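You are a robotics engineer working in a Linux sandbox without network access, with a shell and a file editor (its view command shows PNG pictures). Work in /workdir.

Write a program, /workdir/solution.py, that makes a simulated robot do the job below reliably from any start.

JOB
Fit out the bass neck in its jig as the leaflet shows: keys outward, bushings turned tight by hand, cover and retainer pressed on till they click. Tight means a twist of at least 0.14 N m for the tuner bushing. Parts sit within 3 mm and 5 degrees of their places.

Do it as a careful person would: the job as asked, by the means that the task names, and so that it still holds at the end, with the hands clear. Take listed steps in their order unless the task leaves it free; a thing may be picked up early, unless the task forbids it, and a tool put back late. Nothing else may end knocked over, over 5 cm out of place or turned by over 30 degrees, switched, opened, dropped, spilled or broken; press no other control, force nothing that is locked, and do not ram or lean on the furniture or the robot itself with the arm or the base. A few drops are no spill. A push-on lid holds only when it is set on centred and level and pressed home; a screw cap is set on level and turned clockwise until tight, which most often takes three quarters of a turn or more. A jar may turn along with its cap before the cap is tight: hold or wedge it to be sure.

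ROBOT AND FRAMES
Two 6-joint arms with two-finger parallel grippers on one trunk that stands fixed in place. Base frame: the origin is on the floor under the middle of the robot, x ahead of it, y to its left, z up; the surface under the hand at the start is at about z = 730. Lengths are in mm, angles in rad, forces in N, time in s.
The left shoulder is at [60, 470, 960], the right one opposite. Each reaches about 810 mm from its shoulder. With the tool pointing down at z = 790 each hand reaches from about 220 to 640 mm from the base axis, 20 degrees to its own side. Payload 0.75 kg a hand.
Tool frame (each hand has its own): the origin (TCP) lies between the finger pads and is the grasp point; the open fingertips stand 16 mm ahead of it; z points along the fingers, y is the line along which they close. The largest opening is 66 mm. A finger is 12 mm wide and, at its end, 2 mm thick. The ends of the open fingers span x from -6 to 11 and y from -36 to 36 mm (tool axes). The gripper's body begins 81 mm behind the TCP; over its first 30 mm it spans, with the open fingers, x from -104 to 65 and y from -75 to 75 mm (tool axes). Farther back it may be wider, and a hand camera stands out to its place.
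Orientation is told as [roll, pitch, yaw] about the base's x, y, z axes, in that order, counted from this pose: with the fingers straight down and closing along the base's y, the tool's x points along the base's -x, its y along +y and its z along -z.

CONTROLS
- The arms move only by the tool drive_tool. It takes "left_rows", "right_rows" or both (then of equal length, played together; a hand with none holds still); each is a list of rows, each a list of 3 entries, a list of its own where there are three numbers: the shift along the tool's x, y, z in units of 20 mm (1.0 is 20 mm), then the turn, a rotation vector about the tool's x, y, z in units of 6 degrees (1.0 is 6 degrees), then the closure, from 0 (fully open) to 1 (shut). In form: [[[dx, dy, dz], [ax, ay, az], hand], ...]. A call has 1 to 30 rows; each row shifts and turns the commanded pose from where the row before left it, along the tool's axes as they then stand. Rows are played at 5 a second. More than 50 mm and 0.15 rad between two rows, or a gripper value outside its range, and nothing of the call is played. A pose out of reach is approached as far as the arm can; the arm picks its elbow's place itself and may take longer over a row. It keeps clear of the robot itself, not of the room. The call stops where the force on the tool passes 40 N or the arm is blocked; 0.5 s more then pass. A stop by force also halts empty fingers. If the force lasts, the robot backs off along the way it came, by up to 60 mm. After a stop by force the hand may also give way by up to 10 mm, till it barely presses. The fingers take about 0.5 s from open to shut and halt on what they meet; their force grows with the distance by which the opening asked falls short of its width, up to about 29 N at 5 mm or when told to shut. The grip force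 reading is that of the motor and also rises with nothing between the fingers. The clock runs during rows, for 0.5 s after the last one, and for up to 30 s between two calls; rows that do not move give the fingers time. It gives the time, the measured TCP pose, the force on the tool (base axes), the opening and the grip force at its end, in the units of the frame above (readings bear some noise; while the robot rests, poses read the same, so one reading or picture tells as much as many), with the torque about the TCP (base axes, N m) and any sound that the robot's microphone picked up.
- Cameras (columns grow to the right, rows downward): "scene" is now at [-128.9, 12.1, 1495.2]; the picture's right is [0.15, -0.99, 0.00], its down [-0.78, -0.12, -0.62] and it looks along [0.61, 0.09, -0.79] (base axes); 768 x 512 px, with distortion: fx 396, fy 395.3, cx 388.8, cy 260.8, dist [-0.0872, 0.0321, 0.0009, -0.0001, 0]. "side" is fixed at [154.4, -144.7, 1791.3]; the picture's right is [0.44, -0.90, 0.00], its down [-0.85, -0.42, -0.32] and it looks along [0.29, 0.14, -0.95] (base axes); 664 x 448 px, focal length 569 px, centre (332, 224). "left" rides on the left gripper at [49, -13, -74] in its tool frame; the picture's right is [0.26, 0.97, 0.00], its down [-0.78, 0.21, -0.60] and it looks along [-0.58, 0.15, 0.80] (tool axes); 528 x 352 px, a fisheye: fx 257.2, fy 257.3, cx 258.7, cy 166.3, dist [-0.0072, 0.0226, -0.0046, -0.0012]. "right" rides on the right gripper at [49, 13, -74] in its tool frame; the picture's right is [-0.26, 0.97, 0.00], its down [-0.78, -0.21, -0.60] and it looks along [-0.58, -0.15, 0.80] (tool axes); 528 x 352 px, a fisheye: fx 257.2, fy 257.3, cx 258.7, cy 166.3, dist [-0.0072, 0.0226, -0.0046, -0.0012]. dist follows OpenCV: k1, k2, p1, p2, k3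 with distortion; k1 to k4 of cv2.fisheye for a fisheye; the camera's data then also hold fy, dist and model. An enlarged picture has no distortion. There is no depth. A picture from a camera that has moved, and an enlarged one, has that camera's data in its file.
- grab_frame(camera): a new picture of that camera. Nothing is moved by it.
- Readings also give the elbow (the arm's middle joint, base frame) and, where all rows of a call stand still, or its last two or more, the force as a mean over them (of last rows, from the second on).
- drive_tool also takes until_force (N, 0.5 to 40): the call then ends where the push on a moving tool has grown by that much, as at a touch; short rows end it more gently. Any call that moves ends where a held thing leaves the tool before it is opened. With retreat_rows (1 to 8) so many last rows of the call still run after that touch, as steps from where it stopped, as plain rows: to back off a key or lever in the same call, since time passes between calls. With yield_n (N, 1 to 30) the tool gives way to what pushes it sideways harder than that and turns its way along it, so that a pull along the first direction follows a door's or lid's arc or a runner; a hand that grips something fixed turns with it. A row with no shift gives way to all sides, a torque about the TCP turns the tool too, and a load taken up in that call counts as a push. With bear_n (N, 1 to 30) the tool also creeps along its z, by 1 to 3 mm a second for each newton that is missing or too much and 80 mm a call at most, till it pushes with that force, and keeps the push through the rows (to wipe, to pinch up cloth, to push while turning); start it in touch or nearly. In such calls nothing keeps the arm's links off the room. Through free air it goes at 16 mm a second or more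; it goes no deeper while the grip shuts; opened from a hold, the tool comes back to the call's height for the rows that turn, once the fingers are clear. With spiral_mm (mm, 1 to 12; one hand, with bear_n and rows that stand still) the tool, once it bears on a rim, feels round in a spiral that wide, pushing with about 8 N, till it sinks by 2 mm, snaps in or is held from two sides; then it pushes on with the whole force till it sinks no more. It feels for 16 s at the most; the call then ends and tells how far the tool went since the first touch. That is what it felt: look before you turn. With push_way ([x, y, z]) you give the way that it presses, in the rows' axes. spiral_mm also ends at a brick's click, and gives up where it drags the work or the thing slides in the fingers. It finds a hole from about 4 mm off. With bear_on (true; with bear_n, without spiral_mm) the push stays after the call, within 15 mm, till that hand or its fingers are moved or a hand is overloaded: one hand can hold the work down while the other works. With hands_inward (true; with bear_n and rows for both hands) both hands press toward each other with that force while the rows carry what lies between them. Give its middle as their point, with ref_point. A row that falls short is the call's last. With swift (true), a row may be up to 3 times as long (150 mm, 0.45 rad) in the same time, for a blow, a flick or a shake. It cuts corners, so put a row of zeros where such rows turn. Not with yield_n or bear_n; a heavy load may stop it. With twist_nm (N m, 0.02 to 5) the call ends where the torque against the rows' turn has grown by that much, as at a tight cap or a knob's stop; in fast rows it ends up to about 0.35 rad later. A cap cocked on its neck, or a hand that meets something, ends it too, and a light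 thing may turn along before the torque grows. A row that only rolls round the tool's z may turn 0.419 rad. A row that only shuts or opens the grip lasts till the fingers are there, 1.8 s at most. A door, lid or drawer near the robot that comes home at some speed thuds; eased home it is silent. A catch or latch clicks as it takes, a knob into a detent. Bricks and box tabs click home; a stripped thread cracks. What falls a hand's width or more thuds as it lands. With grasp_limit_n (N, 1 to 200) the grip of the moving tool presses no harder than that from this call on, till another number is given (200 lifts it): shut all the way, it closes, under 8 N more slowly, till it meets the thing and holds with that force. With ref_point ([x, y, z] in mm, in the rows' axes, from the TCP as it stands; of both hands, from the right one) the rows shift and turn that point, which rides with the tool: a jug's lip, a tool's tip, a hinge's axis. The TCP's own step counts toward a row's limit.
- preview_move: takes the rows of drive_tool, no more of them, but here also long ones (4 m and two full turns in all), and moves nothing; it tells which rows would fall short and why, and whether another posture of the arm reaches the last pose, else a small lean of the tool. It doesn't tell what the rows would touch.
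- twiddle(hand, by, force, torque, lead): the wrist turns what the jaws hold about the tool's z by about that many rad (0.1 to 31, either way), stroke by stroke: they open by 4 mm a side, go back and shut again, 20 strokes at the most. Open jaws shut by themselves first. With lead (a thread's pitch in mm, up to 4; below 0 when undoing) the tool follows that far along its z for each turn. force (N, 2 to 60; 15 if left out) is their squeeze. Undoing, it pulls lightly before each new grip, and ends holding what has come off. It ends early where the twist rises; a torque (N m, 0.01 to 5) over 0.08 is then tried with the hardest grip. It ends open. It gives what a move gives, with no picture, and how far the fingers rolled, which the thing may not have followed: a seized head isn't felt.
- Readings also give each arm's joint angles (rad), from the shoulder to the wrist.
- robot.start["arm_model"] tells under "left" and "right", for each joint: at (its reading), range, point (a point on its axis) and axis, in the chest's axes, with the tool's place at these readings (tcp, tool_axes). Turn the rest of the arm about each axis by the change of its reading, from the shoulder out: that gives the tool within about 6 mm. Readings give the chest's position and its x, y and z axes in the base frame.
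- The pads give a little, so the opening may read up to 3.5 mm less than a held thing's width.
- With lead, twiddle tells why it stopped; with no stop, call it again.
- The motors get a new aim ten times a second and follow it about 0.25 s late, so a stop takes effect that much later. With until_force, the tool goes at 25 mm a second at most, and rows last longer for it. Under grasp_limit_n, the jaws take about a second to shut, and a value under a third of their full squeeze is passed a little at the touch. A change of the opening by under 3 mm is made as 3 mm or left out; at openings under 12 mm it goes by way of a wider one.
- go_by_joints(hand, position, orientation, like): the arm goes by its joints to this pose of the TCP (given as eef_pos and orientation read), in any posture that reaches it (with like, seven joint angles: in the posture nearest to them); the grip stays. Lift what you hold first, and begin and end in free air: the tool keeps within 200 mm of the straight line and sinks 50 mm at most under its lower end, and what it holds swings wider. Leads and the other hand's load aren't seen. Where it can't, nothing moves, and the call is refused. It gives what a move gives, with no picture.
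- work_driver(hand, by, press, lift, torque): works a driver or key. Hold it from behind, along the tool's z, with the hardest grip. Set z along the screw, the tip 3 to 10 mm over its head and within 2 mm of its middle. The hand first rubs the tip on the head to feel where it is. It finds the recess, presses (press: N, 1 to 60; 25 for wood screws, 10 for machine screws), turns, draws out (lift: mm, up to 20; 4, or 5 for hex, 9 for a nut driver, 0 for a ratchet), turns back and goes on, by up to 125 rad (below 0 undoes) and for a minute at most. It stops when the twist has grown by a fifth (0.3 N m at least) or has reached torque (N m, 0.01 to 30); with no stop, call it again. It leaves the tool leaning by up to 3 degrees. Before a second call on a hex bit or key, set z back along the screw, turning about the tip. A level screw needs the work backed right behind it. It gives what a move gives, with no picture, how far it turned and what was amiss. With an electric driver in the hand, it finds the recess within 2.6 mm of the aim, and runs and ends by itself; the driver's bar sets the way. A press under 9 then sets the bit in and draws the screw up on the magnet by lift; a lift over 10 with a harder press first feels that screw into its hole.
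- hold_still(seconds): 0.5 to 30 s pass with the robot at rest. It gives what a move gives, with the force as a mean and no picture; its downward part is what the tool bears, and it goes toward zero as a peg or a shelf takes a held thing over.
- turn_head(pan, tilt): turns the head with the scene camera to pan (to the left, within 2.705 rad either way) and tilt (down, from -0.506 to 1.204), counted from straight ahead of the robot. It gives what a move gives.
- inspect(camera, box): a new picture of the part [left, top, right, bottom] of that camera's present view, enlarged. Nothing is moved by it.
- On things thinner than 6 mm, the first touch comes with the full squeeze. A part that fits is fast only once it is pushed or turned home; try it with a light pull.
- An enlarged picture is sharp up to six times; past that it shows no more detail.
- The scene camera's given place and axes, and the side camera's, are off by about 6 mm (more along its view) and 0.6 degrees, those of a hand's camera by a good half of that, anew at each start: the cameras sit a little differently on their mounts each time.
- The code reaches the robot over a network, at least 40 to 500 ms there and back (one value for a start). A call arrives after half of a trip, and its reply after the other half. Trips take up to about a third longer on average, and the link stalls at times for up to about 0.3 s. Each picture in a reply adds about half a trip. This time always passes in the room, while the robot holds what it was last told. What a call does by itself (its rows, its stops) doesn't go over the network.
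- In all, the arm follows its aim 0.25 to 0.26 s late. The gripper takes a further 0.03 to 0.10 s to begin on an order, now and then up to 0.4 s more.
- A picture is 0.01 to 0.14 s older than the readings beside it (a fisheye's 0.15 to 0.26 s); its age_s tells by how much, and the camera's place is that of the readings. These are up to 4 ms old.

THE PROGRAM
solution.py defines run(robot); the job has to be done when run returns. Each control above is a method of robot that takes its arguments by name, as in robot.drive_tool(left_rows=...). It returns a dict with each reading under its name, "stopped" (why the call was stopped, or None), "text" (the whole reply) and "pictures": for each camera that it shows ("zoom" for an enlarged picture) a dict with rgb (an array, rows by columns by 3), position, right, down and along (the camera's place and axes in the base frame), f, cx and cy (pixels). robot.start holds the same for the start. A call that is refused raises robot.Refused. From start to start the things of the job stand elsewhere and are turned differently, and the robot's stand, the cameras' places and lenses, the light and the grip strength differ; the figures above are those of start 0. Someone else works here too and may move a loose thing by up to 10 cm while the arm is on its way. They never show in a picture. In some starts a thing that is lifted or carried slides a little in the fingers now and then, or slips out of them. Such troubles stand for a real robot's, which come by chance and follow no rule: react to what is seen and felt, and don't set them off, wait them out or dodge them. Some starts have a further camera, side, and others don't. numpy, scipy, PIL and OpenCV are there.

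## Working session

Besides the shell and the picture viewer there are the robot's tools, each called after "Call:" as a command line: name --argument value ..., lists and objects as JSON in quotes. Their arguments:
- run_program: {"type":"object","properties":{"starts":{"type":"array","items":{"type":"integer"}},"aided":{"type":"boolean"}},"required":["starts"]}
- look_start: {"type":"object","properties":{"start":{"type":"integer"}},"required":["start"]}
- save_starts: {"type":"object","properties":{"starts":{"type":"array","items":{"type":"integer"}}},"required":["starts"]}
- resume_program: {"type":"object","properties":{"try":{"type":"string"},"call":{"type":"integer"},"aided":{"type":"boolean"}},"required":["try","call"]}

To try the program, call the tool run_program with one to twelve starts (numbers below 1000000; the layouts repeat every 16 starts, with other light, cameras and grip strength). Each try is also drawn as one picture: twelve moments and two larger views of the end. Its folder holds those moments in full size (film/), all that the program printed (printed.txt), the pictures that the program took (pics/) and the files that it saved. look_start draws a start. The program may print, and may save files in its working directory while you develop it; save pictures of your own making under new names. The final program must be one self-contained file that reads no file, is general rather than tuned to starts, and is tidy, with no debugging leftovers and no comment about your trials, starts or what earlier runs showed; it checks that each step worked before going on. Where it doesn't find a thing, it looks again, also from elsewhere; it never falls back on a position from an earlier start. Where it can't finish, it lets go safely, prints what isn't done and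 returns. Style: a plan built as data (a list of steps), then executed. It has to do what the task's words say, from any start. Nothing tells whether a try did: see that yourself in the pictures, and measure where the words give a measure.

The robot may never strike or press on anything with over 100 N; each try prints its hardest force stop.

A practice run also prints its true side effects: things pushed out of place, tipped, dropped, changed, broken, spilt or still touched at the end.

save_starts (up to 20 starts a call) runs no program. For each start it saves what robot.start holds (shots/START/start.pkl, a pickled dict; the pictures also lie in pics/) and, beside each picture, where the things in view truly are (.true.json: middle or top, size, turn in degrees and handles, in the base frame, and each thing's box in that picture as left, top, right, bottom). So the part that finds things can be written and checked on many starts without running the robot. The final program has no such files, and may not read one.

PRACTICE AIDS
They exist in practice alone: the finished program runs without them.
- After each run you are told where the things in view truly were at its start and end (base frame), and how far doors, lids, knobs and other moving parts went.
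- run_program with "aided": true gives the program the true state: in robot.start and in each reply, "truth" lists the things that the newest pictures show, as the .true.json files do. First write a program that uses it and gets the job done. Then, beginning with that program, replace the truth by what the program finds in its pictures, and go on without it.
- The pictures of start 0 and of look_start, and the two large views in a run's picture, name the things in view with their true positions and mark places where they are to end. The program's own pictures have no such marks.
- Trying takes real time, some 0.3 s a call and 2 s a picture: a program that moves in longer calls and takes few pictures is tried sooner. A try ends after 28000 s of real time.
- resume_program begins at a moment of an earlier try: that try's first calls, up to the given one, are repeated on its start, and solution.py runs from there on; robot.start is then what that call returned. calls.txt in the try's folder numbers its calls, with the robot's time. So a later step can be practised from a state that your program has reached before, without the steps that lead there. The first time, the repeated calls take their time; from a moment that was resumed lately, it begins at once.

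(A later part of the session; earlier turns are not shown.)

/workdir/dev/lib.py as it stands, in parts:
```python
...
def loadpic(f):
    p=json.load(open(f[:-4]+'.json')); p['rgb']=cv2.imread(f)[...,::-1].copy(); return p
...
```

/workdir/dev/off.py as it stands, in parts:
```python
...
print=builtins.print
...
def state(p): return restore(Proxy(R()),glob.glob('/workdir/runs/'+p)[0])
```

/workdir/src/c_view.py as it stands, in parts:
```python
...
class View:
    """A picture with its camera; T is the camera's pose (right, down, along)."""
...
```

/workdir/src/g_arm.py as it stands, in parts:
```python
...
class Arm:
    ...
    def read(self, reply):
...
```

```bash
cd /workdir; cat src/j_hands.py src/k_spanner.py src/m_job.py
```

```text
# ------------------------------------------------------------------- handling

ON_THE_FLAT = spread(5, 0.1, 0.2, 10)
NECK_WEIGHT = 7.0


class Lost(Trouble):
    """A part is not where it was thought to be."""


def pushing(force):
    return np.array([0, 0, -force, 0, 0, 0.0])


def about(point, T, deviations):
    """The covariance of a pose T whose deviations (mm, degrees) are told about another point."""
    A = carry(point, T[:3, 3])
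    return A @ np.diag(np.array(deviations) * (1, 1, 1, DEG, DEG, DEG)) ** 2 @ A.T


class Hands(Cell):
    """Picking up, setting down and seating."""

    def opening_for(self, part, job):
        tool = shifted(part.T @ job.grip, 4 * Z)
        widths = np.minimum(OPENING, job.pinch.width + np.array([20.0, 15.0, 10.0, 7.0]))
        return max(widths, key=lambda w: min(self.room(tool, w, part), (w - job.pinch.width) / 2, 3.5))

    def pick(self, part, job):
        """Take a part by a grip and lift it; False if it lies otherwise than planned for."""
        arm, expected = job.arm, part.T
        opening = self.opening_for(part, job)
        arm.closure = 1 - opening / OPENING
        over = apply(part.T, part.shape.corners)[:, 2].max() - apply(part.T @ job.grip, tip_corners(0))[:, 2].min() + 3
        self.travel(arm, shifted(part.T @ job.grip, max(over + 4, 24) * Z))
        for attempt in range(4):
            if not self.look(arm, apply(part.T, job.pinch.point), part, ON_THE_FLAT):
                raise Lost(f"a {part.kind} is not where it was seen")
            moved = gap(expected, part.T)
            if length(moved[:3]) > 6 or length(moved[3:]) > 10 * DEG:
                return False
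            arm.settle(shifted(part.T @ job.grip, (10 if opening > job.pinch.width + 18 else max(over, 8)) * Z), 1.0, 3)
            if attempt == 0:
                self.look(arm, apply(part.T, job.pinch.point), part, ON_THE_FLAT)
            tool = part.T @ job.grip
            lands = self.room(shifted(tool, -1.5 * Z), job.pinch.width + 2, part, cap=1.0) < 0
            arm.follow(arm.line(shifted(tool, -Z), 5), pushing(2.5 * lands))
            miss = gap(tool, arm.tool)
            if length(miss[:2]) < 2.0 and abs(miss[2]) < (1.5 if lands else 2.0):
                break
            arm.move(shifted(arm.tool, 14 * Z), 7)
        arm.grip(0)
        if abs(arm.width + 1.0 - job.pinch.width) > 2.5:
            arm.grip(job.pinch.width + 16)
            arm.move(shifted(arm.tool, 30 * Z), 8)
            raise Lost(f"the fingers did not close on the {part.kind}")
        inside = inv(arm.tool) @ part.T
        inside[1, 3] -= apply(inside, job.pinch.point)[1]
        part.put(inside, about(apply(inside, job.pinch.point), inside, (1, 0.3, 1, 2, 4, 3)), arm)
        arm.held, arm.job, arm.load = part, job, -pushing(NECK_WEIGHT * (part.kind == "neck"))
        arm.move(shifted(arm.tool, 22 * Z), 6)
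        self.check_hold(arm)
        return True

    def check_hold(self, arm, target=None, watcher=None, size=220):
        """See how the part sits in the fingers now."""
        part, inside = arm.held, self.belief[arm.held]
        pivot = apply(inside, arm.job.pinch.point)
        self.belief.fade(part, 1.0, about(pivot, inside, (0.15, 0.03, 0.15, 0.2, 0.5, 0.5)))
        slide = about(pivot, inside, (2.5, 0.3, 2.5, 3, 10, 10) if part.kind != "neck" else (3, 0.3, 2, 1.5, 3, 1))
        if not self.look(watcher or arm, apply(arm.tool, pivot) if target is None else target, part, slide, size):
            raise Lost(f"the {part.kind} is not in the fingers as it should be")

    def holding_at(self, arm, T, rise=0.0):
        """The tool's pose that has the held part at T, or so much above it."""
        return shifted(T, rise * Z) @ inv(self.belief[arm.held])

    def release(self, arm, T, cov):
        """Open the fingers and lift them off the part, which is then expected at T."""
        part = arm.held
        arm.load = np.zeros(6)
        arm.grip(arm.width + 9)
        part.put(T, cov)
        arm.held = None
        arm.move(shifted(arm.tool, 28 * Z), 9)

    def free_rise(self, arm, T):
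        """How near to T the fingertips let the held part come down."""
        return next((h for h in np.arange(0, 6, 0.5)
                     if self.room(self.holding_at(arm, T, h), arm.width, arm.held, cap=1.0) > 0), 6.0)

    def set_down(self, arm, T):
        """Stand the held part on a level place."""
        part = arm.held
        self.travel(arm, self.holding_at(arm, T, 14))
        self.check_hold(arm)
        arm.move(self.holding_at(arm, T, self.free_rise(arm, T) - 0.7), 4)
        self.release(arm, shifted(T, (part.T[:3, 3] - T[:3, 3]) * (1, 1, 0)), spread(1.2, 0.1, 0.2, 3))
        if not self.look(arm, part.centre, part, ON_THE_FLAT):
            raise Lost(f"the {part.kind} did not stay as it was set down")

    def bring(self, part, goals):
        """Get a part into a hand that can take it to one of the goals, regrasping on the way."""
        for _ in range(9):
            job = Planner(self, part).plan(goals)
            if self.pick(part, job):
                if job.final:
                    return job.arm, job.goal
                self.set_down(job.arm, job.goal)
        raise Trouble(f"the {part.kind} could not be brought to its place")

    def seat(self, arm, goal, rim, sink, force=4.0, tip=(0, 0, 0)):
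        """Put the held part's tip into its hole. It meets the rim so high above the goal, and must sink so far."""
        part = arm.held

        def height():
            return apply(part.T, tip)[2] - apply(goal, tip)[2]

        self.travel(arm, self.holding_at(arm, goal, rim + 12))
        for attempt in range(4):
            self.check_hold(arm, apply(goal, tip) + rim * Z)
            arm.settle(self.holding_at(arm, goal, rim + 3.5), 0.8, 3, apply(self.belief[part], tip))
            self.check_hold(arm, apply(goal, tip) + rim * Z)
            arm.move(self.holding_at(arm, goal, rim - 1), 3)
            for round_ in range(4):
                if height() < rim - sink:
                    return
                arm.stir(self.holding_at(arm, goal, rim - sink - 0.3), 1.6 + 0.5 * round_, pushing(force))
            if height() < rim - sink:
                return
            arm.move(shifted(arm.tool, 12 * Z), 4)
        raise Trouble(f"the {part.kind} does not go in")
# ------------------------------------------------------------------- bushings

HEX_WIDTH, SIXTH = 18.9, np.pi / 3
HEX_TIPS, CLEAR_WIDTH, TIGHT = FACE_Z + WASHER_Z + 2.0, 34.0, 0.25


class Spanner:
    """A hand that works on the bushing on one post, swinging about the post's axis."""

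    def __init__(self, cell, arm, goal):
        self.cell, self.arm, self.post = cell, arm, goal[:2, 3]
        yaws = np.arange(-180, 360, 10) * DEG
        for tilt, steps in [(0, 18), (0, 12), (0, 6)] + [(tilt, 6) for tilt in range(4, 41, 4)]:
            self.tilt = tilt * DEG
            tools = np.array([self.tool(yaw) for yaw in yaws])
            costs = arm.strain(tools)
            for k in np.flatnonzero(np.isfinite(costs)):
                if cell.room(shifted(tools[k], 25 * Z), CLEAR_WIDTH, cap=4.0) < 3:
                    costs[k] = np.inf
            sums = np.lib.stride_tricks.sliding_window_view(costs, steps + 1).sum(1)
            if np.isfinite(sums.min()):
                self.end, self.start = yaws[np.argmin(sums)], yaws[np.argmin(sums) + steps]
                return
        raise Trouble("a post is out of reach")

    def tool(self, yaw, height=HEX_TIPS, lead=None):
        """The fingertips are at this height beside the post; upright, they turn by the wrist alone."""
        lead = (6.0 if self.tilt else 0.0) if lead is None else lead
        return tool_at((*self.post, height), yaw, self.tilt) @ at(-lead, 0, -TIP[2])

    def path(self, first, last, step=0.14):
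        return [self.arm.joints(self.tool(yaw)) for yaw in np.linspace(first, last, int(abs(last - first) / step) + 2)[1:]]

    def come_over(self, T, width):
        self.arm.closure = 1 - width / OPENING
        self.cell.travel(self.arm, shifted(T, 28 * Z))

    def jiggle(self, yaw):
        """Shake the washer under a loose bushing, so that the bushing's tube can drop through it."""
        arm, middle = self.arm, (self.start + self.end) / 2
        T = self.tool(middle + wrap(yaw - middle, SIXTH), FACE_Z + 2.9 * np.sin(self.tilt), 6.0 if self.tilt else 3.7)
        self.come_over(T, CLEAR_WIDTH)
        arm.follow(arm.line(T, 6), pushing(1))
        arm.grip(0)
        if abs(arm.width - 20.5) < 1.2:
            arm.wiggle(shifted(T, 3 * Z), 1.8, 0.0)
        arm.grip(CLEAR_WIDTH)
        arm.move(shifted(T, 32 * Z), 9)

    def twist(self):
        """The torque that the wrist feels against a clockwise turn."""
        return -self.arm.moment @ tool_reading(self.arm.reply, self.arm.hand)[:3, 2]

    def tighten(self, yaw):
        """Run the bushing down stroke by stroke, and go on in small steps once it resists."""
        arm, turned, snug = self.arm, 0.0, False
        yaw = self.start - (self.start - yaw) % SIXTH
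        self.come_over(self.tool(yaw), CLEAR_WIDTH)
        arm.settle(self.tool(yaw), 1.0, 4)
        trim = arm.trim.copy()
        for _ in range(50):
            first, twists = yaw, []
            if not snug:
                snug = arm.follow(self.path(yaw, self.end), pushing(2.5 * (turned < np.pi)), 0, twist_nm=0.13)
                yaw = self.end + wrap(yaw_of(arm.tool @ pose(DOWN)) - self.end) if snug else self.end
            while snug and yaw > self.end + DEG:
                arm.trim, yaw = trim.copy(), max(yaw - 4 * DEG, self.end)
                arm.follow([arm.joints(self.tool(yaw))], width=0)
                twists.append(self.twist())
                if len(twists) > 1 and min(twists[-2:]) > TIGHT and abs(arm.width + 1 - HEX_WIDTH) < 1.2:
                    arm.grip(CLEAR_WIDTH)
                    return arm.move(shifted(arm.tool, 30 * Z), 9)
            snug = snug and (len(twists) < 8 or max(twists[-4:]) > 0.13)
            turned += (first - yaw) * (abs(arm.width + 1 - HEX_WIDTH) < 1.2)
            if turned > 7 * 2 * np.pi:
                break
            arm.trim, back = trim.copy(), self.path(yaw, self.start)
            arm.follow(back, width=CLEAR_WIDTH)
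            trim += 0.4 * np.clip(back[-1] - arm.q, -0.008, 0.008)
            yaw, miss = self.start, gap(self.tool(self.start), arm.tool)
            arm.trim = trim.copy()
            if length(miss[:2]) > 2.5 or not -1.4 < miss[2] < 1.8:
                arm.settle(self.tool(yaw), 1.0, 4)
                trim = arm.trim.copy()
        arm.grip(CLEAR_WIDTH)
        arm.move(shifted(arm.tool, 30 * Z), 9)
        raise Trouble("a bushing does not get tight")
# -------------------------------------------------------------------- the job

POCKETS = [at(JIG_X + x, y, POCKET_Z, 0 if x > 0 else np.pi) for x, y in HOLES]
NECK_HOME = at(JIG_X, 0, NECK_Z)


class Fitter(Hands):
    """The steps of the leaflet."""

    def parts(self, kind, fitted=False):
        return [thing for thing in self.things if thing.kind == kind and thing.fitted == fitted]

    def sits(self, arm, part, goal, shift, tilt=90):
        """Whether the part is seen to be at its goal."""
        if not self.look(arm, part.centre, part, spread(3, 3, 8, 8)):
            raise Lost(f"the {part.kind} is not seen where it was put")
        miss = gap(goal, part.T)
        return length(miss[:3]) < shift and length(miss[3:5]) < tilt * DEG

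    def fit_tuner(self, part):
        taken = [tuner.T[:3, 3] for tuner in self.parts("tuner", True)]
        arm, goal = self.bring(part, [T for T in POCKETS if all(length(T[:3, 3] - p) > 20 for p in taken)])
        self.seat(arm, goal, PLATE_Z - POCKET_Z, 2.3)
        arm.follow(arm.line(self.holding_at(arm, goal), 2), pushing(3))
        self.release(arm, goal, spread(0.5, 1.5, 3, 1.5))
        return self.sits(arm, part, goal, 1.5, 3.5)

    def fit_neck(self, neck):
        """One hand holds the neck where it balances; the other's camera watches the holes meet the posts."""
        head, rim = np.array([0, -255.0, 0]), POCKET_Z + POST_TOP - NECK_Z
        arm, goal = self.bring(neck, [NECK_HOME])
        watcher = next(other for other in self.arms.values() if other is not arm)
        watcher.closure, watcher.parked = 0.0, False
        self.cross(watcher, self.vantage(watcher, apply(goal, head + 50 * Z), 70, 45))
        self.look(watcher, apply(goal, head), size=300)

        def watch():
            self.check_hold(arm, apply(neck.T, head + HEAD_Z * Z), watcher, 300)
            return apply(neck.T, head) - apply(goal, head)

        arm.move(self.holding_at(arm, pose(goal[:3, :3], neck.T[:3, 3] * (1, 1, 0)), NECK_Z + rim + 16), 8)
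        self.check_hold(arm, size=340)
        arm.follow(arm.paced([arm.q, *arm.line(self.holding_at(arm, goal, rim + 16), 30)], 12))
        watch()
        for attempt in range(5):
            arm.settle(self.holding_at(arm, goal, rim + 7), 1.2, 3, apply(self.belief[neck], head))
            if length(watch()[:2]) < 2.0:
                arm.move(self.holding_at(arm, goal, rim - 13), 3)
                if watch()[2] < rim - 5:
                    break
                arm.move(shifted(arm.tool, 24 * Z), 4)
        else:
            raise Trouble("the neck does not go over the posts")
        arm.move(self.holding_at(arm, goal, 2), 3)
        for attempt in range(6):
            print('==', watch(), six(gap(goal, neck.T)))
            if watch()[2] < 1.2:
                break
            arm.stir(self.holding_at(arm, goal), 1.5 + 0.4 * attempt, pushing(4))
        self.release(arm, goal, about(apply(goal, head), goal, (0.7, 0.7, 2, 0.3, 0.5, 0.1)))
        self.look(watcher, apply(goal, head + HEAD_Z * Z), neck, size=300)
        print('==', apply(neck.T, head) - apply(goal, head), six(gap(goal, neck.T)))

    def posts(self, kind, height, turns):
        """The poses at this height on the posts that have no part of this kind yet."""
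        taken = [part.T[:2, 3] for part in self.parts(kind, True)]
        return [at(*tuner.T[:2, 3], height, turn) for tuner in self.parts("tuner", True) for turn in turns
                if all(length(tuner.T[:2, 3] - p) > 20 for p in taken)]

    def slide_on(self, arm, goal, height):
        """Put the held part over its post and down to so high above the goal."""
        part = arm.held
        self.seat(arm, goal, POCKET_Z + POST_TOP - goal[2, 3], 3.0, 2.5)
        for _ in range(5):
            arm.move(self.holding_at(arm, goal, max(height, part.T[2, 3] - goal[2, 3] - 12) - 0.7), 3)
            above = part.T[2, 3] - goal[2, 3]
            if above < height + 2:
                return
            if arm.force[2] > 3:
                arm.stir(self.holding_at(arm, goal, above - 2), 1.5, pushing(1))
        raise Trouble(f"the {part.kind} sticks on its post")

    def fit_washer(self, part):
        arm, goal = self.bring(part, self.posts("washer", FACE_Z, [0]))
        self.slide_on(arm, goal, self.free_rise(arm, goal))
        self.release(arm, goal, spread(1.0, 0.5, 1, 1))
        return self.sits(arm, part, goal, 2.8)

    def fit_bushing(self, part):
        arm, goal = self.bring(part, self.posts("bushing", FACE_Z + WASHER_Z - TUBE_Z, TURNS[:4]))
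        self.slide_on(arm, goal, TUBE_Z + 0.5)
        self.release(arm, shifted(goal, 7.5 * Z), spread(0.4, 3, 1, 10))
        spanner = Spanner(self, arm, goal)
        for _ in range(8):
            if self.height_of(arm, part, goal) < 6.5:
                break
            spanner.jiggle(yaw_of(part.T))
        else:
            raise Trouble("a bushing does not pass its washer")
        spanner.tighten(yaw_of(part.T))
        return self.height_of(arm, part, goal) < 1.8

    def height_of(self, arm, part, goal):
        """How far a bushing is seen to stand above its goal."""
        part.put(pose(rz(yaw_of(part.T)), goal[:3, 3] + 5 * Z), spread(0.4, 4, 1, 15))
        if not self.look(arm, part.centre, part):
            raise Lost("a bushing is not seen on its post")
        return part.T[2, 3] - goal[2, 3]
```

```bash
cd /workdir; cat dev/harness.py dev/common.py dev/e15.py dev/mk dev/ov dev/sub.py dev/off.py; cat dev/lib.py
```

```text
# ------------------------------------------------------------ dev harness
import pickle, os, sys, time, types
np.set_printoptions(precision=2,suppress=True,linewidth=200)
class Proxy:
    def __init__(s,robot): s.robot=robot; s.start=robot.start; s.Refused=robot.Refused; s.calls=0; s.truth=robot.start.get('truth'); s.t=robot.start['t']
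    def __getattr__(s,name):
        f=getattr(s.robot,name)
        def call(**k):
            r=f(**k); s.calls+=1; s.last=r; s.truth=r.get('truth') or s.truth; s.t=r.get('t',s.t)
            for line in r['text'].split('\n'):
                if any(w in line.lower() for w in ('sound','click','thud','crack','heard')): print('   [%d] %s'%(s.calls,line[:200]))
            return r
        return call
class _P(pickle.Pickler):
    def persistent_id(s,o):
        if isinstance(o,Proxy): return ('robot',)
        if isinstance(o,Shape):
            for k,v in SHAPES.items():
                if v is o: return ('shape',k)
        if isinstance(o,(type,types.FunctionType)) and globals().get(o.__name__) is o and o.__module__==Shape.__module__: return ('g',o.__name__)
class _U(pickle.Unpickler):
    def persistent_load(s,p): return s.robot if p[0]=='robot' else SHAPES[p[1]] if p[0]=='shape' else globals()[p[1]]
def checkpoint(cell,name,**extra):
    rb=cell.robot
    with open(f'state_{name}.pkl','wb') as f: _P(f).dump((cell,extra,rb.calls,rb.start,rb.truth))
    print(f'== checkpoint {name} call {rb.calls} t {rb.t}')
def restore(robot,path):
    with open(path,'rb') as f:
        u=_U(f); u.robot=robot; cell,extra,robot.calls,robot.start,robot.truth=u.load()
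    for a in cell.arms.values():
        if a.trim.ndim==2: a.trim=np.zeros(6); a.synced=True
        a.phase=getattr(a,'phase',0.)
    return cell,extra
def overlay(view,items,txt=None):
    im=view.rgb[...,::-1].copy()
    for shape,T,others in items:
        t=Trace(view,shape,T,others,most=1200)
        if not len(t.uv): continue
        for u,q in zip(t.uv,t.support()):
            cv2.circle(im,(int(u[0]*16),int(u[1]*16)),10,(255,255,0) if q>.4 else (0,0,255),-1,cv2.LINE_AA,4)
    if txt: cv2.putText(im,txt,(5,15),0,.5,(0,255,255))
    return im
def shot(cell,view,txt=''):
    items=[(t.shape,t.T,[(o.shape,o.T) for o in cell.things if o is not t]) for t in cell.things]
    cv2.imwrite(f'ov_{cell.robot.calls:04d}.jpg',overlay(view,items,f'{cell.robot.calls} {txt}'),[1,88])
def six(g): return '['+' '.join('%.2f'%v for v in g[:3])+' | '+' '.join('%.1f'%(v/DEG) for v in g[3:])+']'
def truth_list(rb,n):
    out=[]
    for t in (rb.truth['things'] if isinstance(rb.truth,dict) else rb.truth):
        c=np.array(t['centre'])-(n[0],n[1],740); z=t['foot_top_z'][0]-740; y=t['yaw']*DEG; k=t['name'].split()[-1]
        if k=='tuner': y+=np.pi/2; c=c-rz(y)@(21.3,-6.8,0)
        if k in('nut','neck'): y+=np.pi/2
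        out.append((k,at(c[0],c[1],z,y),t))
    return out
def truth_setup(cell):
    rb=cell.robot; things=rb.truth['things'] if isinstance(rb.truth,dict) else rb.truth
    cell.n=n=[t['centre'] for t in things if 'neck' in t['name']][0][:2]
    for a in cell.arms.values(): a.stand(inv(at(n[0],n[1],740)))
    for k,T,t in truth_list(rb,n):
        if t['tilt']<3: cell.things.append(Thing(k,cell.belief,T,spread(1,.1,.1,.3 if k=='neck' else 3)))
def traced(cls,name,show):
    f=getattr(cls,name)
    def g(s,*a,**k):
        pre=show(s,None,True,*a,**k); r=f(s,*a,**k); show(s,(r,pre),False,*a,**k); return r
    setattr(cls,name,g)
_line=[]
def _measure(s,r,before,view,thing,*a,**k):
    if before: return thing.T.copy()
    f,T0=r
    if f.span>120 or thing.kind not in('kit','neck'): _line.append(f'{thing.kind}:{f.score:.2f}/{f.span:.0f}'+('' if f.found else '!')+(' d'+six(gap(T0,thing.T)) if thing.kind!='kit' and length(gap(T0,thing.T)*[1,1,1,30,30,30])>.8 else ''))
    s._view=view
def _look(s,r,before,arm,*a,**k):
    if before: _line.clear(); return
    print(f'  [{s.robot.calls}] look {arm.hand[0]}',*_line); shot(s,s._view); del s._view
def _settle(s,r,before,T,*a,**k):
    if before: return s.robot.calls
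    print(f'  [{s.robot.calls}] settle {s.robot.calls-r[1]}x',gap(T,s.tool)[:3])
def _move(s,r,before,T,*a,**k):
    if not before: print(f'  [{s.robot.calls}] move',gap(T,s.tool)[:3],'F',s.force)
def _follow(s,r,before,path,wrench=0.,*a,**k):
    if not before and (np.any(wrench) or a or 'width' in k): print(f'  [{s.robot.calls}] push',gap(s.place_of(path[-1]),s.tool)[:3],'F',s.force,'w',s.width,'Mz %.2f'%(-s.moment@tool_reading(s.reply,s.hand)[:3,2]),'STOP' if r[0] else '')
def _grip(s,r,before,w,*a,**k):
    if not before: print(f'  [{s.robot.calls}] grip {w:.0f} ->',s.width,s.reply[s.hand+'_finger_force'])
def _plan(s,r,before,*a,**k):
    if before: return time.process_time()
    c=r[0]; U=s.part.T@c.grip; V=c.goal@c.grip; tl=lambda U:round(angle_between(U[:3,2],-Z)/DEG*np.sign(-U[2,0]))
    print(f'[{s.cell.robot.calls}] t={s.cell.robot.t} plan {s.part.kind} {c.arm.hand} n={c.count} from',s.part.T[:3,3].round(),'to',c.goal[:3,3].round(),f'tilt {tl(U)} {tl(V)} w={c.pinch.width} d={c.pinch.depth} cpu {time.process_time()-r[1]:.1f}')
for _c,_n,_f in ((Cell,'measure',_measure),(Cell,'look',_look),(Arm,'settle',_settle),(Arm,'move',_move),(Arm,'follow',_follow),(Arm,'grip',_grip),(Planner,'plan',_plan)): traced(_c,_n,_f)
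import builtins
_log=[]
def print(*a,**k):
    if not _log: _log.append(open('log.txt','w',buffering=1))
    builtins.print(*a,**k,file=_log[0])
    if str(a[0]).startswith(('==','!!')): builtins.print(*a,**k)
def bearing(arm,p):
    d=np.asarray(p)-apply(arm.base,shoulder(arm.hand)); return np.arctan2(d[1],d[0])
def reachable(arm,T):
    out=apply(T,-HAND*Z)-apply(arm.base,shoulder(arm.hand))
    if length(out)>REACH: return False
    q=arm.joints(T); return (q>JOINT_LOW+.08).all() and (q<JOINT_HIGH-.08).all() and q[4]>.25
def looking(arm,target,distance,swing,tilt):
    for extra in np.arange(0,60,4)*DEG:
        T=tool_at(target,bearing(arm,target)+swing*(1-extra),min(tilt+extra,50*DEG))@at(25,0,-distance)
        if reachable(arm,T): return T
def look(cell,arm,target,things,size=220,txt=''):
    v=cell.hand_view(arm,target,size); T0=v.T.copy(); P=apply(arm.tool,(0,0,45))
    fs=[cell.measure(v,t) for t in things]; d=apply(v.T@inv(T0),P)-P
    print(f'  [{cell.robot.calls}] look',arm.hand,txt,'moved',d,' '.join(f'{t.kind}:{f.score:.2f}/{f.span:.0f}' for t,f in zip(things,fs))); shot(cell,v,txt); return fs
def calibrate(cell):
    neck=[t for t in cell.things if t.kind=='neck'][0]
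    for a in cell.arms.values(): a.jump(a.base@PARKING[a.hand]); a.parked=True
    for h,target in (('right',(JIG_X,-270,16)),('left',(JIG_X-30,270,20))):
        a=cell.arms[h]; f=cell.measure_fingers(a); print('fingers',round(f.score,2))
        for k,(d,s,t) in enumerate(((130,0,0),(90,30,10),(80,-60,0),(70,-30,40),(70,60,35),(70,90,-10),(80,-90,20))):
            cell.travel(a,looking(a,np.array(target,float),d,s*DEG,t*DEG))
            look(cell,a,None if k<2 else target,[cell.kit,neck],300)
        print(h,cell.belief[h,'joints']/DEG,six(gap(mount(h),cell.belief[h,'mount'])))
def tb(cell,k='bushing'): return [(t['centre'],t['foot_top_z'],t['yaw'],t['tilt']) for t in cell.robot.truth if k in t['name'] and t['centre'][2]>770]
def run(robot):
    cell,_=restore(Proxy(robot),'/workdir/runs/034_start5/state_bush.pkl')
    for w in cell.parts('washer'):
        if w.T[2,3]>30: w.fitted=True; w.put(at(*w.T[:2,3],42.2),spread(.3,.1,.1,1))
    try:
        for w in cell.parts('washer'): w.fitted=cell.fit_washer(w); print('==',w.fitted,w.T[:3,3],cell.robot.t)
        checkpoint(cell,'washers')
        for k,part in enumerate(cell.parts('bushing')[:2]):
            if k==1:
                strain=Arm.strain; init=Spanner.__init__
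                def tilted(s,*a):
                    Arm.strain=lambda self,T: np.where(T[...,2,2]<-np.cos(18*DEG),np.inf,strain(self,T)); init(s,*a); Arm.strain=strain
                Spanner.__init__=tilted
            part.fitted=cell.fit_bushing(part); print('==',part.fitted,part.T[:3,3],cell.robot.t,tb(cell))
    except Trouble as e: print('!!',e)
    checkpoint(cell,'bush')
#!/bin/bash
# mk EXPERIMENT.py : solution.py = sources + harness + experiment
cd /workdir; { for f in src/[a-y]_*.py dev/harness.py "$@"; do cat $f; echo; echo; done; } > solution.py; python -c "import ast;ast.parse(open('/workdir/solution.py').read())"
#!/usr/bin/env python
# ov RUN [first last [cols [size]]] or ov RUN n1,n2,n3 : montage of overlays -> /tmp/a.png
import sys,glob,cv2,re
exec(open('/workdir/dev/plot.py').read())
d=glob.glob('/workdir/runs/'+sys.argv[1]+'*')[0]; fs=sorted(glob.glob(d+'/ov_*.jpg')); num=lambda f:int(re.findall(r'ov_(\d+)',f)[0]); a=sys.argv[2:]
if a and ',' in a[0]: want=[int(x) for x in a[0].split(',') if x]; fs=[f for f in fs if num(f) in want]; a=[0,0]+a[1:]
elif a: fs=[f for f in fs if int(a[0])<=num(f)<=int(a[1])]
cols=int(a[2]) if len(a)>2 else 4; size=int(a[3]) if len(a)>3 else 400
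ims=[cv2.imread(f) for f in fs[:24]]; ims=[cv2.resize(i,None,fx=size/i.shape[1],fy=size/i.shape[1],interpolation=cv2.INTER_AREA) for i in ims]
grid(ims,min(cols,len(ims)),'/tmp/a.png'); print([num(f) for f in fs])
def sub(f,a,b):
    f='/workdir/'+f; s=open(f).read(); assert s.count(a)==1,(f,a,s.count(a)); open(f,'w').write(s.replace(a,b))
def cut(f,a,b,new):
    """replace from marker a up to (not including) marker b (None = end)"""
    f='/workdir/'+f; s=open(f).read(); assert s.count(a)==1,(f,a,s.count(a)); i=s.index(a); j=len(s) if b is None else s.index(b,i+1); open(f,'w').write(s[:i]+new+s[j:])
exec(open('/workdir/dev/lib.py').read()); exec(open('/workdir/dev/harness.py').read())
print=builtins.print
class R: start=dict(t=0); Refused=None
def state(p): return restore(Proxy(R()),glob.glob('/workdir/runs/'+p)[0])
import glob, pickle, json, time, os, sys
for _f in sorted(glob.glob('/workdir/src/[a-z]_*.py')): exec(compile(open(_f).read(),_f,'exec'))
exec(open('/workdir/dev/plot.py').read())
np.set_printoptions(precision=2,suppress=True,linewidth=200)
def loadpic(f):
    p=json.load(open(f[:-4]+'.json')); p['rgb']=cv2.imread(f)[...,::-1].copy(); return p
def overlay(view,items,others=(),k=1,box=None,txt=None,gamma=1,col=None):
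    im=view.rgb[...,::-1].copy()
    if gamma!=1: im=(255*(im/255)**gamma).astype(np.uint8)
    x0=y0=0
    if box is not None:
        x0,y0,x1,y1=[int(b) for b in box]; x0=max(x0,0);y0=max(y0,0); im=im[y0:y1,x0:x1]
    if k!=1: im=cv2.resize(im,None,fx=k,fy=k,interpolation=cv2.INTER_CUBIC)
    for shape,T in items:
        t=Trace(view,shape,T,others,most=3000)
        if not len(t.uv): continue
        s=t.support()
        for u,q in zip(t.uv,s):
            p=((u-(x0,y0)+.5)*k-.5)*16
            cv2.circle(im,(int(p[0]),int(p[1])),10,col or ((255,255,0) if q>.4 else (0,0,255)),-1,cv2.LINE_AA,4)
    if txt: cv2.putText(im,txt,(5,15),0,.5,(0,255,255))
    return im
def bundle(build,par,free,shots,blurs=(4,3,2,1.5,1,1),sig=3.0,verbose=True,shared=None):
    """build(par)->Shape with a fixed row topology (use RAW rows). shots: list of dict(view,T,cov,others)."""
    par=dict(par); par0=dict(par)
    for s in shots: s.setdefault('prior',s['T'].copy())
    class Fixed:
        counts=None
    orig=Shape.line
    def make(p,record):
        if record: Fixed.counts=[]
        it=iter(Fixed.counts)
        def line(self,a,b,face,other,smooth=False,weight=1.0):
            a,b=np.asarray(a,float),np.asarray(b,float); size=length(b-a)
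            if record: n=max(1,int(round(size/self.step))); Fixed.counts.append(n)
            else: n=next(it)
            for k in range(n): self.rows.append(np.r_[a+(b-a)*(k+.5)/n,(b-a)/size,face,other,smooth,weight*size/n])
            return self
        Shape.line=line; done=Shape.done
        raw=[]
        def d(self): raw.append(np.array(self.rows)[:,:3]); return done(self) if record else self
        Shape.done=d
        try: S=build(p)
        finally: Shape.line=orig; Shape.done=done
        return S,raw[-1]
    from scipy.spatial import cKDTree
    n=len(free)
    for blur in blurs:
        S,raw=make(par,True); tree=cKDTree(raw)
        dP=np.stack([(make({**par,k:par[k]+.01},False)[1]-raw)/.01 for k in free],-1) if n else np.zeros(raw.shape+(0,))
        trs=[]
        for s in shots:
            for v in s.get('views',[s.get('view')]):
                t=Trace(v,S,s['T'],s.get('others',()),most=1500).search(2.5*blur+2)
                if not len(t.uv): continue
                idx=tree.query(t.points)[1]
                Jp=np.einsum('ni,nik->nk',t.jacobian[:,:3]@s['T'][:3,:3],dP[idx]); trs.append(([id(x) for x in shots].index(id(s)),t,Jp))
        m=0 if shared is None else len(shared); N=n+6*len(shots)+m; x=np.zeros(N)
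        for _ in range(6):
            H=np.zeros((N,N)); b=np.zeros(N)
            H[:n,:n]+=np.eye(n)/sig**2; b[:n]+=(np.array([par0[k]-par[k] for k in free])-x[:n])/sig**2
            for j,s in enumerate(shots):
                sl=slice(n+6*j,n+6*j+6); F=np.linalg.inv(s['cov']); ix=np.r_[n+6*j+np.arange(6),N-m+np.arange(m)]; A=np.c_[np.eye(6),-s['G']] if m else np.eye(6)
                H[np.ix_(ix,ix)]+=A.T@F@A; b[ix]+=A.T@F@(gap(s['T'],s['prior'])-A@x[ix])
            if m: H[N-m:,N-m:]+=np.diag(1/shared**2); b[N-m:]-=x[N-m:]/shared**2
            for j,t,Jp in trs:
                ix=np.r_[np.arange(n),n+6*j+np.arange(6)]; J=np.c_[Jp,t.jacobian]
                miss,sure=t.pull(J@x[ix],np.hypot(blur,.15*t.scale)); w=sure*t.span/12/(.15*blur**2+(.1*t.scale)**2)
                H[np.ix_(ix,ix)]+=J.T@(J*w[:,None]); b[ix]+=J.T@(w*miss)
            x+=np.linalg.solve(H,b)
        for i,k in enumerate(free): par[k]+=x[i]
        for j,s in enumerate(shots): s['T']=nudged(s['T'],x[n+6*j:n+6*j+6])
    sd=np.sqrt(np.diag(np.linalg.inv(H)))
    if verbose: print(' '.join(f'{k}={par[k]:.2f}±{sd[i]:.2f}' for i,k in enumerate(free)))
    return par,build(par)
def ortho(view,T,x0,x1,y0,y1,z,k,step=10,gamma=1):
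    Xs,Ys=np.meshgrid(x1-(np.arange((x1-x0)*k)+.5)/k,y1-(np.arange((y1-y0)*k)+.5)/k,indexing='ij')
    uv=view.project(apply(T,np.stack([Xs,Ys,Xs*0+z],-1))).astype(np.float32)
    a=cv2.remap(view.rgb,uv[...,0],uv[...,1],cv2.INTER_CUBIC)[...,::-1].copy()
    if gamma!=1: a=(255*(a/255)**gamma).astype(np.uint8)
    for x in range(x0,x1+1,step): cv2.putText(a,str(x),(2,int((x1-x)*k)+4),0,.35,(0,255,255))
    for y in range(y0,y1+1,step): cv2.putText(a,str(y),(int((y1-y)*k)-14,12),0,.3,(0,255,255))
    for x in range(x0,x1+1,step):
        for y in range(y0,y1+1,step): cv2.circle(a,(int((y1-y)*k),int((x1-x)*k)),1,(0,0,255),-1)
    return a
def ray(view,uv):
    from scipy.optimize import least_squares
    r=least_squares(lambda a: view.pixels(np.r_[a,1.])-uv,np.zeros(2)); return view.T[:3,:3]@unit(np.r_[r.x,1])
def crop(view,box,k,gamma=1,step=20):
    x0,y0,x1,y1=box; im=view.rgb[y0:y1,x0:x1,::-1]; im=(255*(im/255)**gamma).astype(np.uint8)
    im=cv2.resize(im,None,fx=k,fy=k,interpolation=cv2.INTER_CUBIC)
    xs=range(-(-x0//step)*step,x1,step); ys=range(-(-y0//step)*step,y1,step)
    for x in xs: cv2.putText(im,str(x),(int((x-x0+.5)*k)-10,12),0,.35,(0,255,255))
    for y in ys: cv2.putText(im,str(y),(2,int((y-y0+.5)*k)+4),0,.35,(0,255,255))
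    for x in xs:
        for y in ys: cv2.circle(im,(int((x-x0+.5)*k),int((y-y0+.5)*k)),1,(0,0,255),-1)
    return im
def triangulate(obs):
    A=np.zeros((3,3)); b=np.zeros(3); R=[]
    for v,uv in obs:
        d=ray(v,np.array(uv,float)); M=np.eye(3)-np.outer(d,d); A+=M; b+=M@v.eye; R.append((M,v.eye))
    p=np.linalg.solve(A,b); return p,[round(length(M@(p-e)),2) for M,e in R]
```

```bash
cd /workdir; tail -40 runs/035_start5/log.txt; ls runs/035_start5 runs/035_start5/pics | head -80; cat dev/plot.py
```

```text
[498] t=1114.2 plan washer right n=1 from [ -1. -60.  -0.] to [ 123. -238.   42.] tilt 5 5 w=21.5 d=0.8 cpu 0.1
  [500] look r washer:0.75/368
  [502] settle 2x [0.65 0.44 1.13]
  [503] look r washer:0.76/361
  [504] push [-0.64 -0.25  2.13] F [-4.3 -6.6  8.5] w 42.0 Mz -0.15 
  [505] grip 0 -> 20.0 30.2
  [506] move [ 0.49  1.23 -1.53] F [ 1.6  1.1 -1.4]
  [507] look r washer:0.69/345 d[0.94 1.32 2.85 | 6.1 7.2 -0.8]
  [509] look r kit:0.96/534 neck:0.87/1027 tuner:0.72/482 washer:0.68/330 d[-0.55 0.06 0.35 | 0.3 1.0 -0.3]
  [512] settle 3x [-0.84  0.38  1.43]
  [513] look r kit:0.95/508 neck:0.87/883 tuner:0.76/315 washer:0.73/347 d[-1.74 0.27 2.40 | -1.1 3.0 -3.2]
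  [514] move [0.56 0.2  0.35] F [ 2.6  1.2 -0.3]
  [515] push [ 0.44  0.41 -1.1 ] F [0.1 0.3 0.1] w 20.0 Mz -0.03 
  [516] move [1.12 0.49 2.82] F [-5.5 -4.3  5.2]
  [517] push [1.08 0.61 2.13] F [1.  1.8 2.1] w 20.0 Mz 0.00 
  [518] move [1.18 0.73 4.22] F [-1.3 -0.5  7.8]
  [519] push [0.96 0.28 2.24] F [-4.2 -3.4  1.4] w 20.0 Mz -0.03 
  [520] move [1.2  0.62 4.32] F [-5.8 -5.7  2.4]
  [521] move [0.79 1.33 4.61] F [-5.4 -5.8  0.6]
  [522] move [0.69 1.28 4.54] F [-3.6 -3.6  1. ]
!! the washer sticks on its post
== checkpoint bush call 522 t 1162.0
runs/035_start5:
calls.txt
film
film.png
log.txt
ov_0500.jpg
ov_0503.jpg
ov_0507.jpg
ov_0509.jpg
ov_0513.jpg
pics
printed.txt
solution.py
state_bush.pkl

runs/035_start5/pics:
565_zoom.json
565_zoom.png
568_zoom.json
568_zoom.png
572_zoom.json
572_zoom.png
574_zoom.json
574_zoom.png
578_zoom.json
578_zoom.png
import numpy as np, cv2
COL=[(0,0,255),(0,160,0),(255,0,0),(0,160,220),(200,0,200),(160,160,0),(0,0,0)]
def panel(series,title='',w=420,h=280,pts=True,lines=True):
    im=np.full((h,w,3),255,np.uint8)
    X=np.concatenate([np.asarray(s[0],float) for s in series]);Y=np.concatenate([np.asarray(s[1],float) for s in series])
    x0,x1,y0,y1=np.nanmin(X),np.nanmax(X),np.nanmin(Y),np.nanmax(Y)
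    if x1==x0:x1+=1
    if y1==y0:y1+=1
    f=lambda x,y:(int(45+(x-x0)/(x1-x0)*(w-55)),int(h-20-(y-y0)/(y1-y0)*(h-40)))
    def ticks(a,b):
        s=10**np.floor(np.log10((b-a)/4)); s*=[k for k in(1,2,5,10) if (b-a)/(s*k)<9][0]
        return np.arange(np.ceil(a/s)*s,b+1e-9,s)
    for t in ticks(x0,x1): cv2.line(im,f(t,y0),f(t,y1),(225,)*3); cv2.putText(im,f'{t:.4g}',(f(t,y0)[0]-10,h-5),0,.35,(0,0,0))
    for t in ticks(y0,y1): cv2.line(im,f(x0,t),f(x1,t),(225,)*3); cv2.putText(im,f'{round(t,6):.4g}',(2,f(x0,t)[1]+3),0,.35,(0,0,0))
    for k,s in enumerate(series):
        P=np.array([f(x,y) for x,y in zip(s[0],s[1]) if np.isfinite(x+y)])
        if lines: cv2.polylines(im,[P],False,COL[k%7],1,cv2.LINE_AA)
        if pts:
            for p in P: cv2.circle(im,tuple(map(int,p)),2,COL[k%7],-1)
    cv2.putText(im,title,(50,13),0,.45,(0,0,0))
    return im
def grid(ims,n,path=None):
    h=max(i.shape[0] for i in ims);w=max(i.shape[1] for i in ims)
    W=np.full((h*((len(ims)+n-1)//n),w*n,3),255,np.uint8)
    for k,i in enumerate(ims): W[k//n*h:k//n*h+i.shape[0],k%n*w:k%n*w+i.shape[1]]=i
    if path: cv2.imwrite(path,W)
    return W
```

View /workdir/start0/pics/000_scene.png

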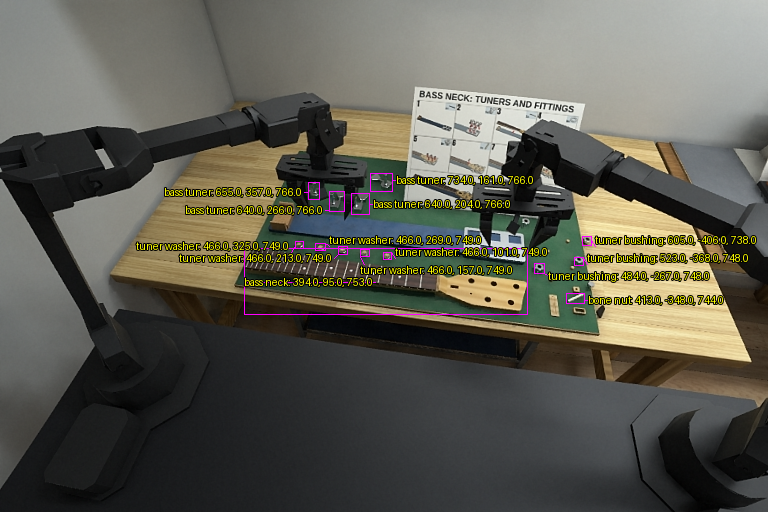

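```bash
cd /workdir; cat > /tmp/f1.py <<'E'
exec(open('/workdir/dev/off.py').read())
cell,_=state('035_start5/state_bush.pkl')
arm=cell.arms['right']
import re
ims=[]
for f,w in (('035_start5/pics/568_zoom.png',42.0),('035_start5/pics/572_zoom.png',20.0),('030_start5/pics/479_zoom.png',38.9),('030_start5/pics/483_zoom.png',18.0)):
    p=loadpic('/workdir/runs/'+f); v=View(p)
    print(f,{k:p[k] for k in p if k!='rgb'})
E
python /tmp/f1.py; cat runs/035_start5/calls.txt | tail -30 | cut -c1-200
```

```text
035_start5/pics/568_zoom.png {'position': [301.5, -41.9, 834.2], 'right': [-0.7256, 0.6871, -0.0361], 'down': [0.4742, 0.5375, 0.6973], 'along': [0.4986, 0.4888, -0.7159], 'f': 495.7, 'cx': 263.1, 'cy': 395.9, 'age_s': 0.202}
035_start5/pics/572_zoom.png {'position': [300.9, -40.4, 844.7], 'right': [-0.7191, 0.694, -0.0358], 'down': [0.4812, 0.5345, 0.6949], 'along': [0.5013, 0.4825, -0.7182], 'f': 508.6, 'cx': 263.1, 'cy': 364.0, 'age_s': 0.205}
030_start5/pics/479_zoom.png {'position': [407.0, -406.5, 864.8], 'right': [-0.348, 0.9349, -0.0701], 'down': [0.7234, 0.3154, 0.6141], 'along': [0.5962, 0.163, -0.7861], 'f': 490.1, 'cx': 276.8, 'cy': 408.8, 'age_s': 0.211}
030_start5/pics/483_zoom.png {'position': [406.2, -409.5, 850.6], 'right': [-0.3546, 0.9328, -0.0642], 'down': [0.7269, 0.3182, 0.6085], 'along': [0.5881, 0.1691, -0.7909], 'f': 505.7, 'cx': 265.8, 'cy': 371.5, 'age_s': 0.188}
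493 1105.4 s drive_tool
494 1105.6 s inspect
495 1108.8 s drive_tool
496 1110.7 s drive_tool
497 1112.3 s drive_tool
498 1114.2 s drive_tool
499 1116.3 s drive_tool
500 1116.5 s inspect
501 1120.0 s drive_tool
502 1121.9 s drive_tool
503 1122.1 s inspect
504 1125.3 s drive_tool
505 1127.3 s drive_tool
506 1129.5 s drive_tool
507 1129.7 s inspect
508 1133.6 s drive_tool
509 1133.8 s inspect
510 1136.7 s drive_tool
511 1138.7 s drive_tool
512 1140.6 s drive_tool
513 1140.8 s inspect
514 1143.6 s drive_tool
515 1147.0 s drive_tool
516 1149.1 s drive_tool
517 1152.5 s drive_tool
518 1154.0 s drive_tool
519 1157.4 s drive_tool
520 1159.0 s drive_tool
521 1160.5 s drive_tool
522 1162.0 s drive_tool
```

```bash
cd /workdir; dev/ov 035 500 513 3 520
```

```text
[500, 503, 507, 509, 513]
```

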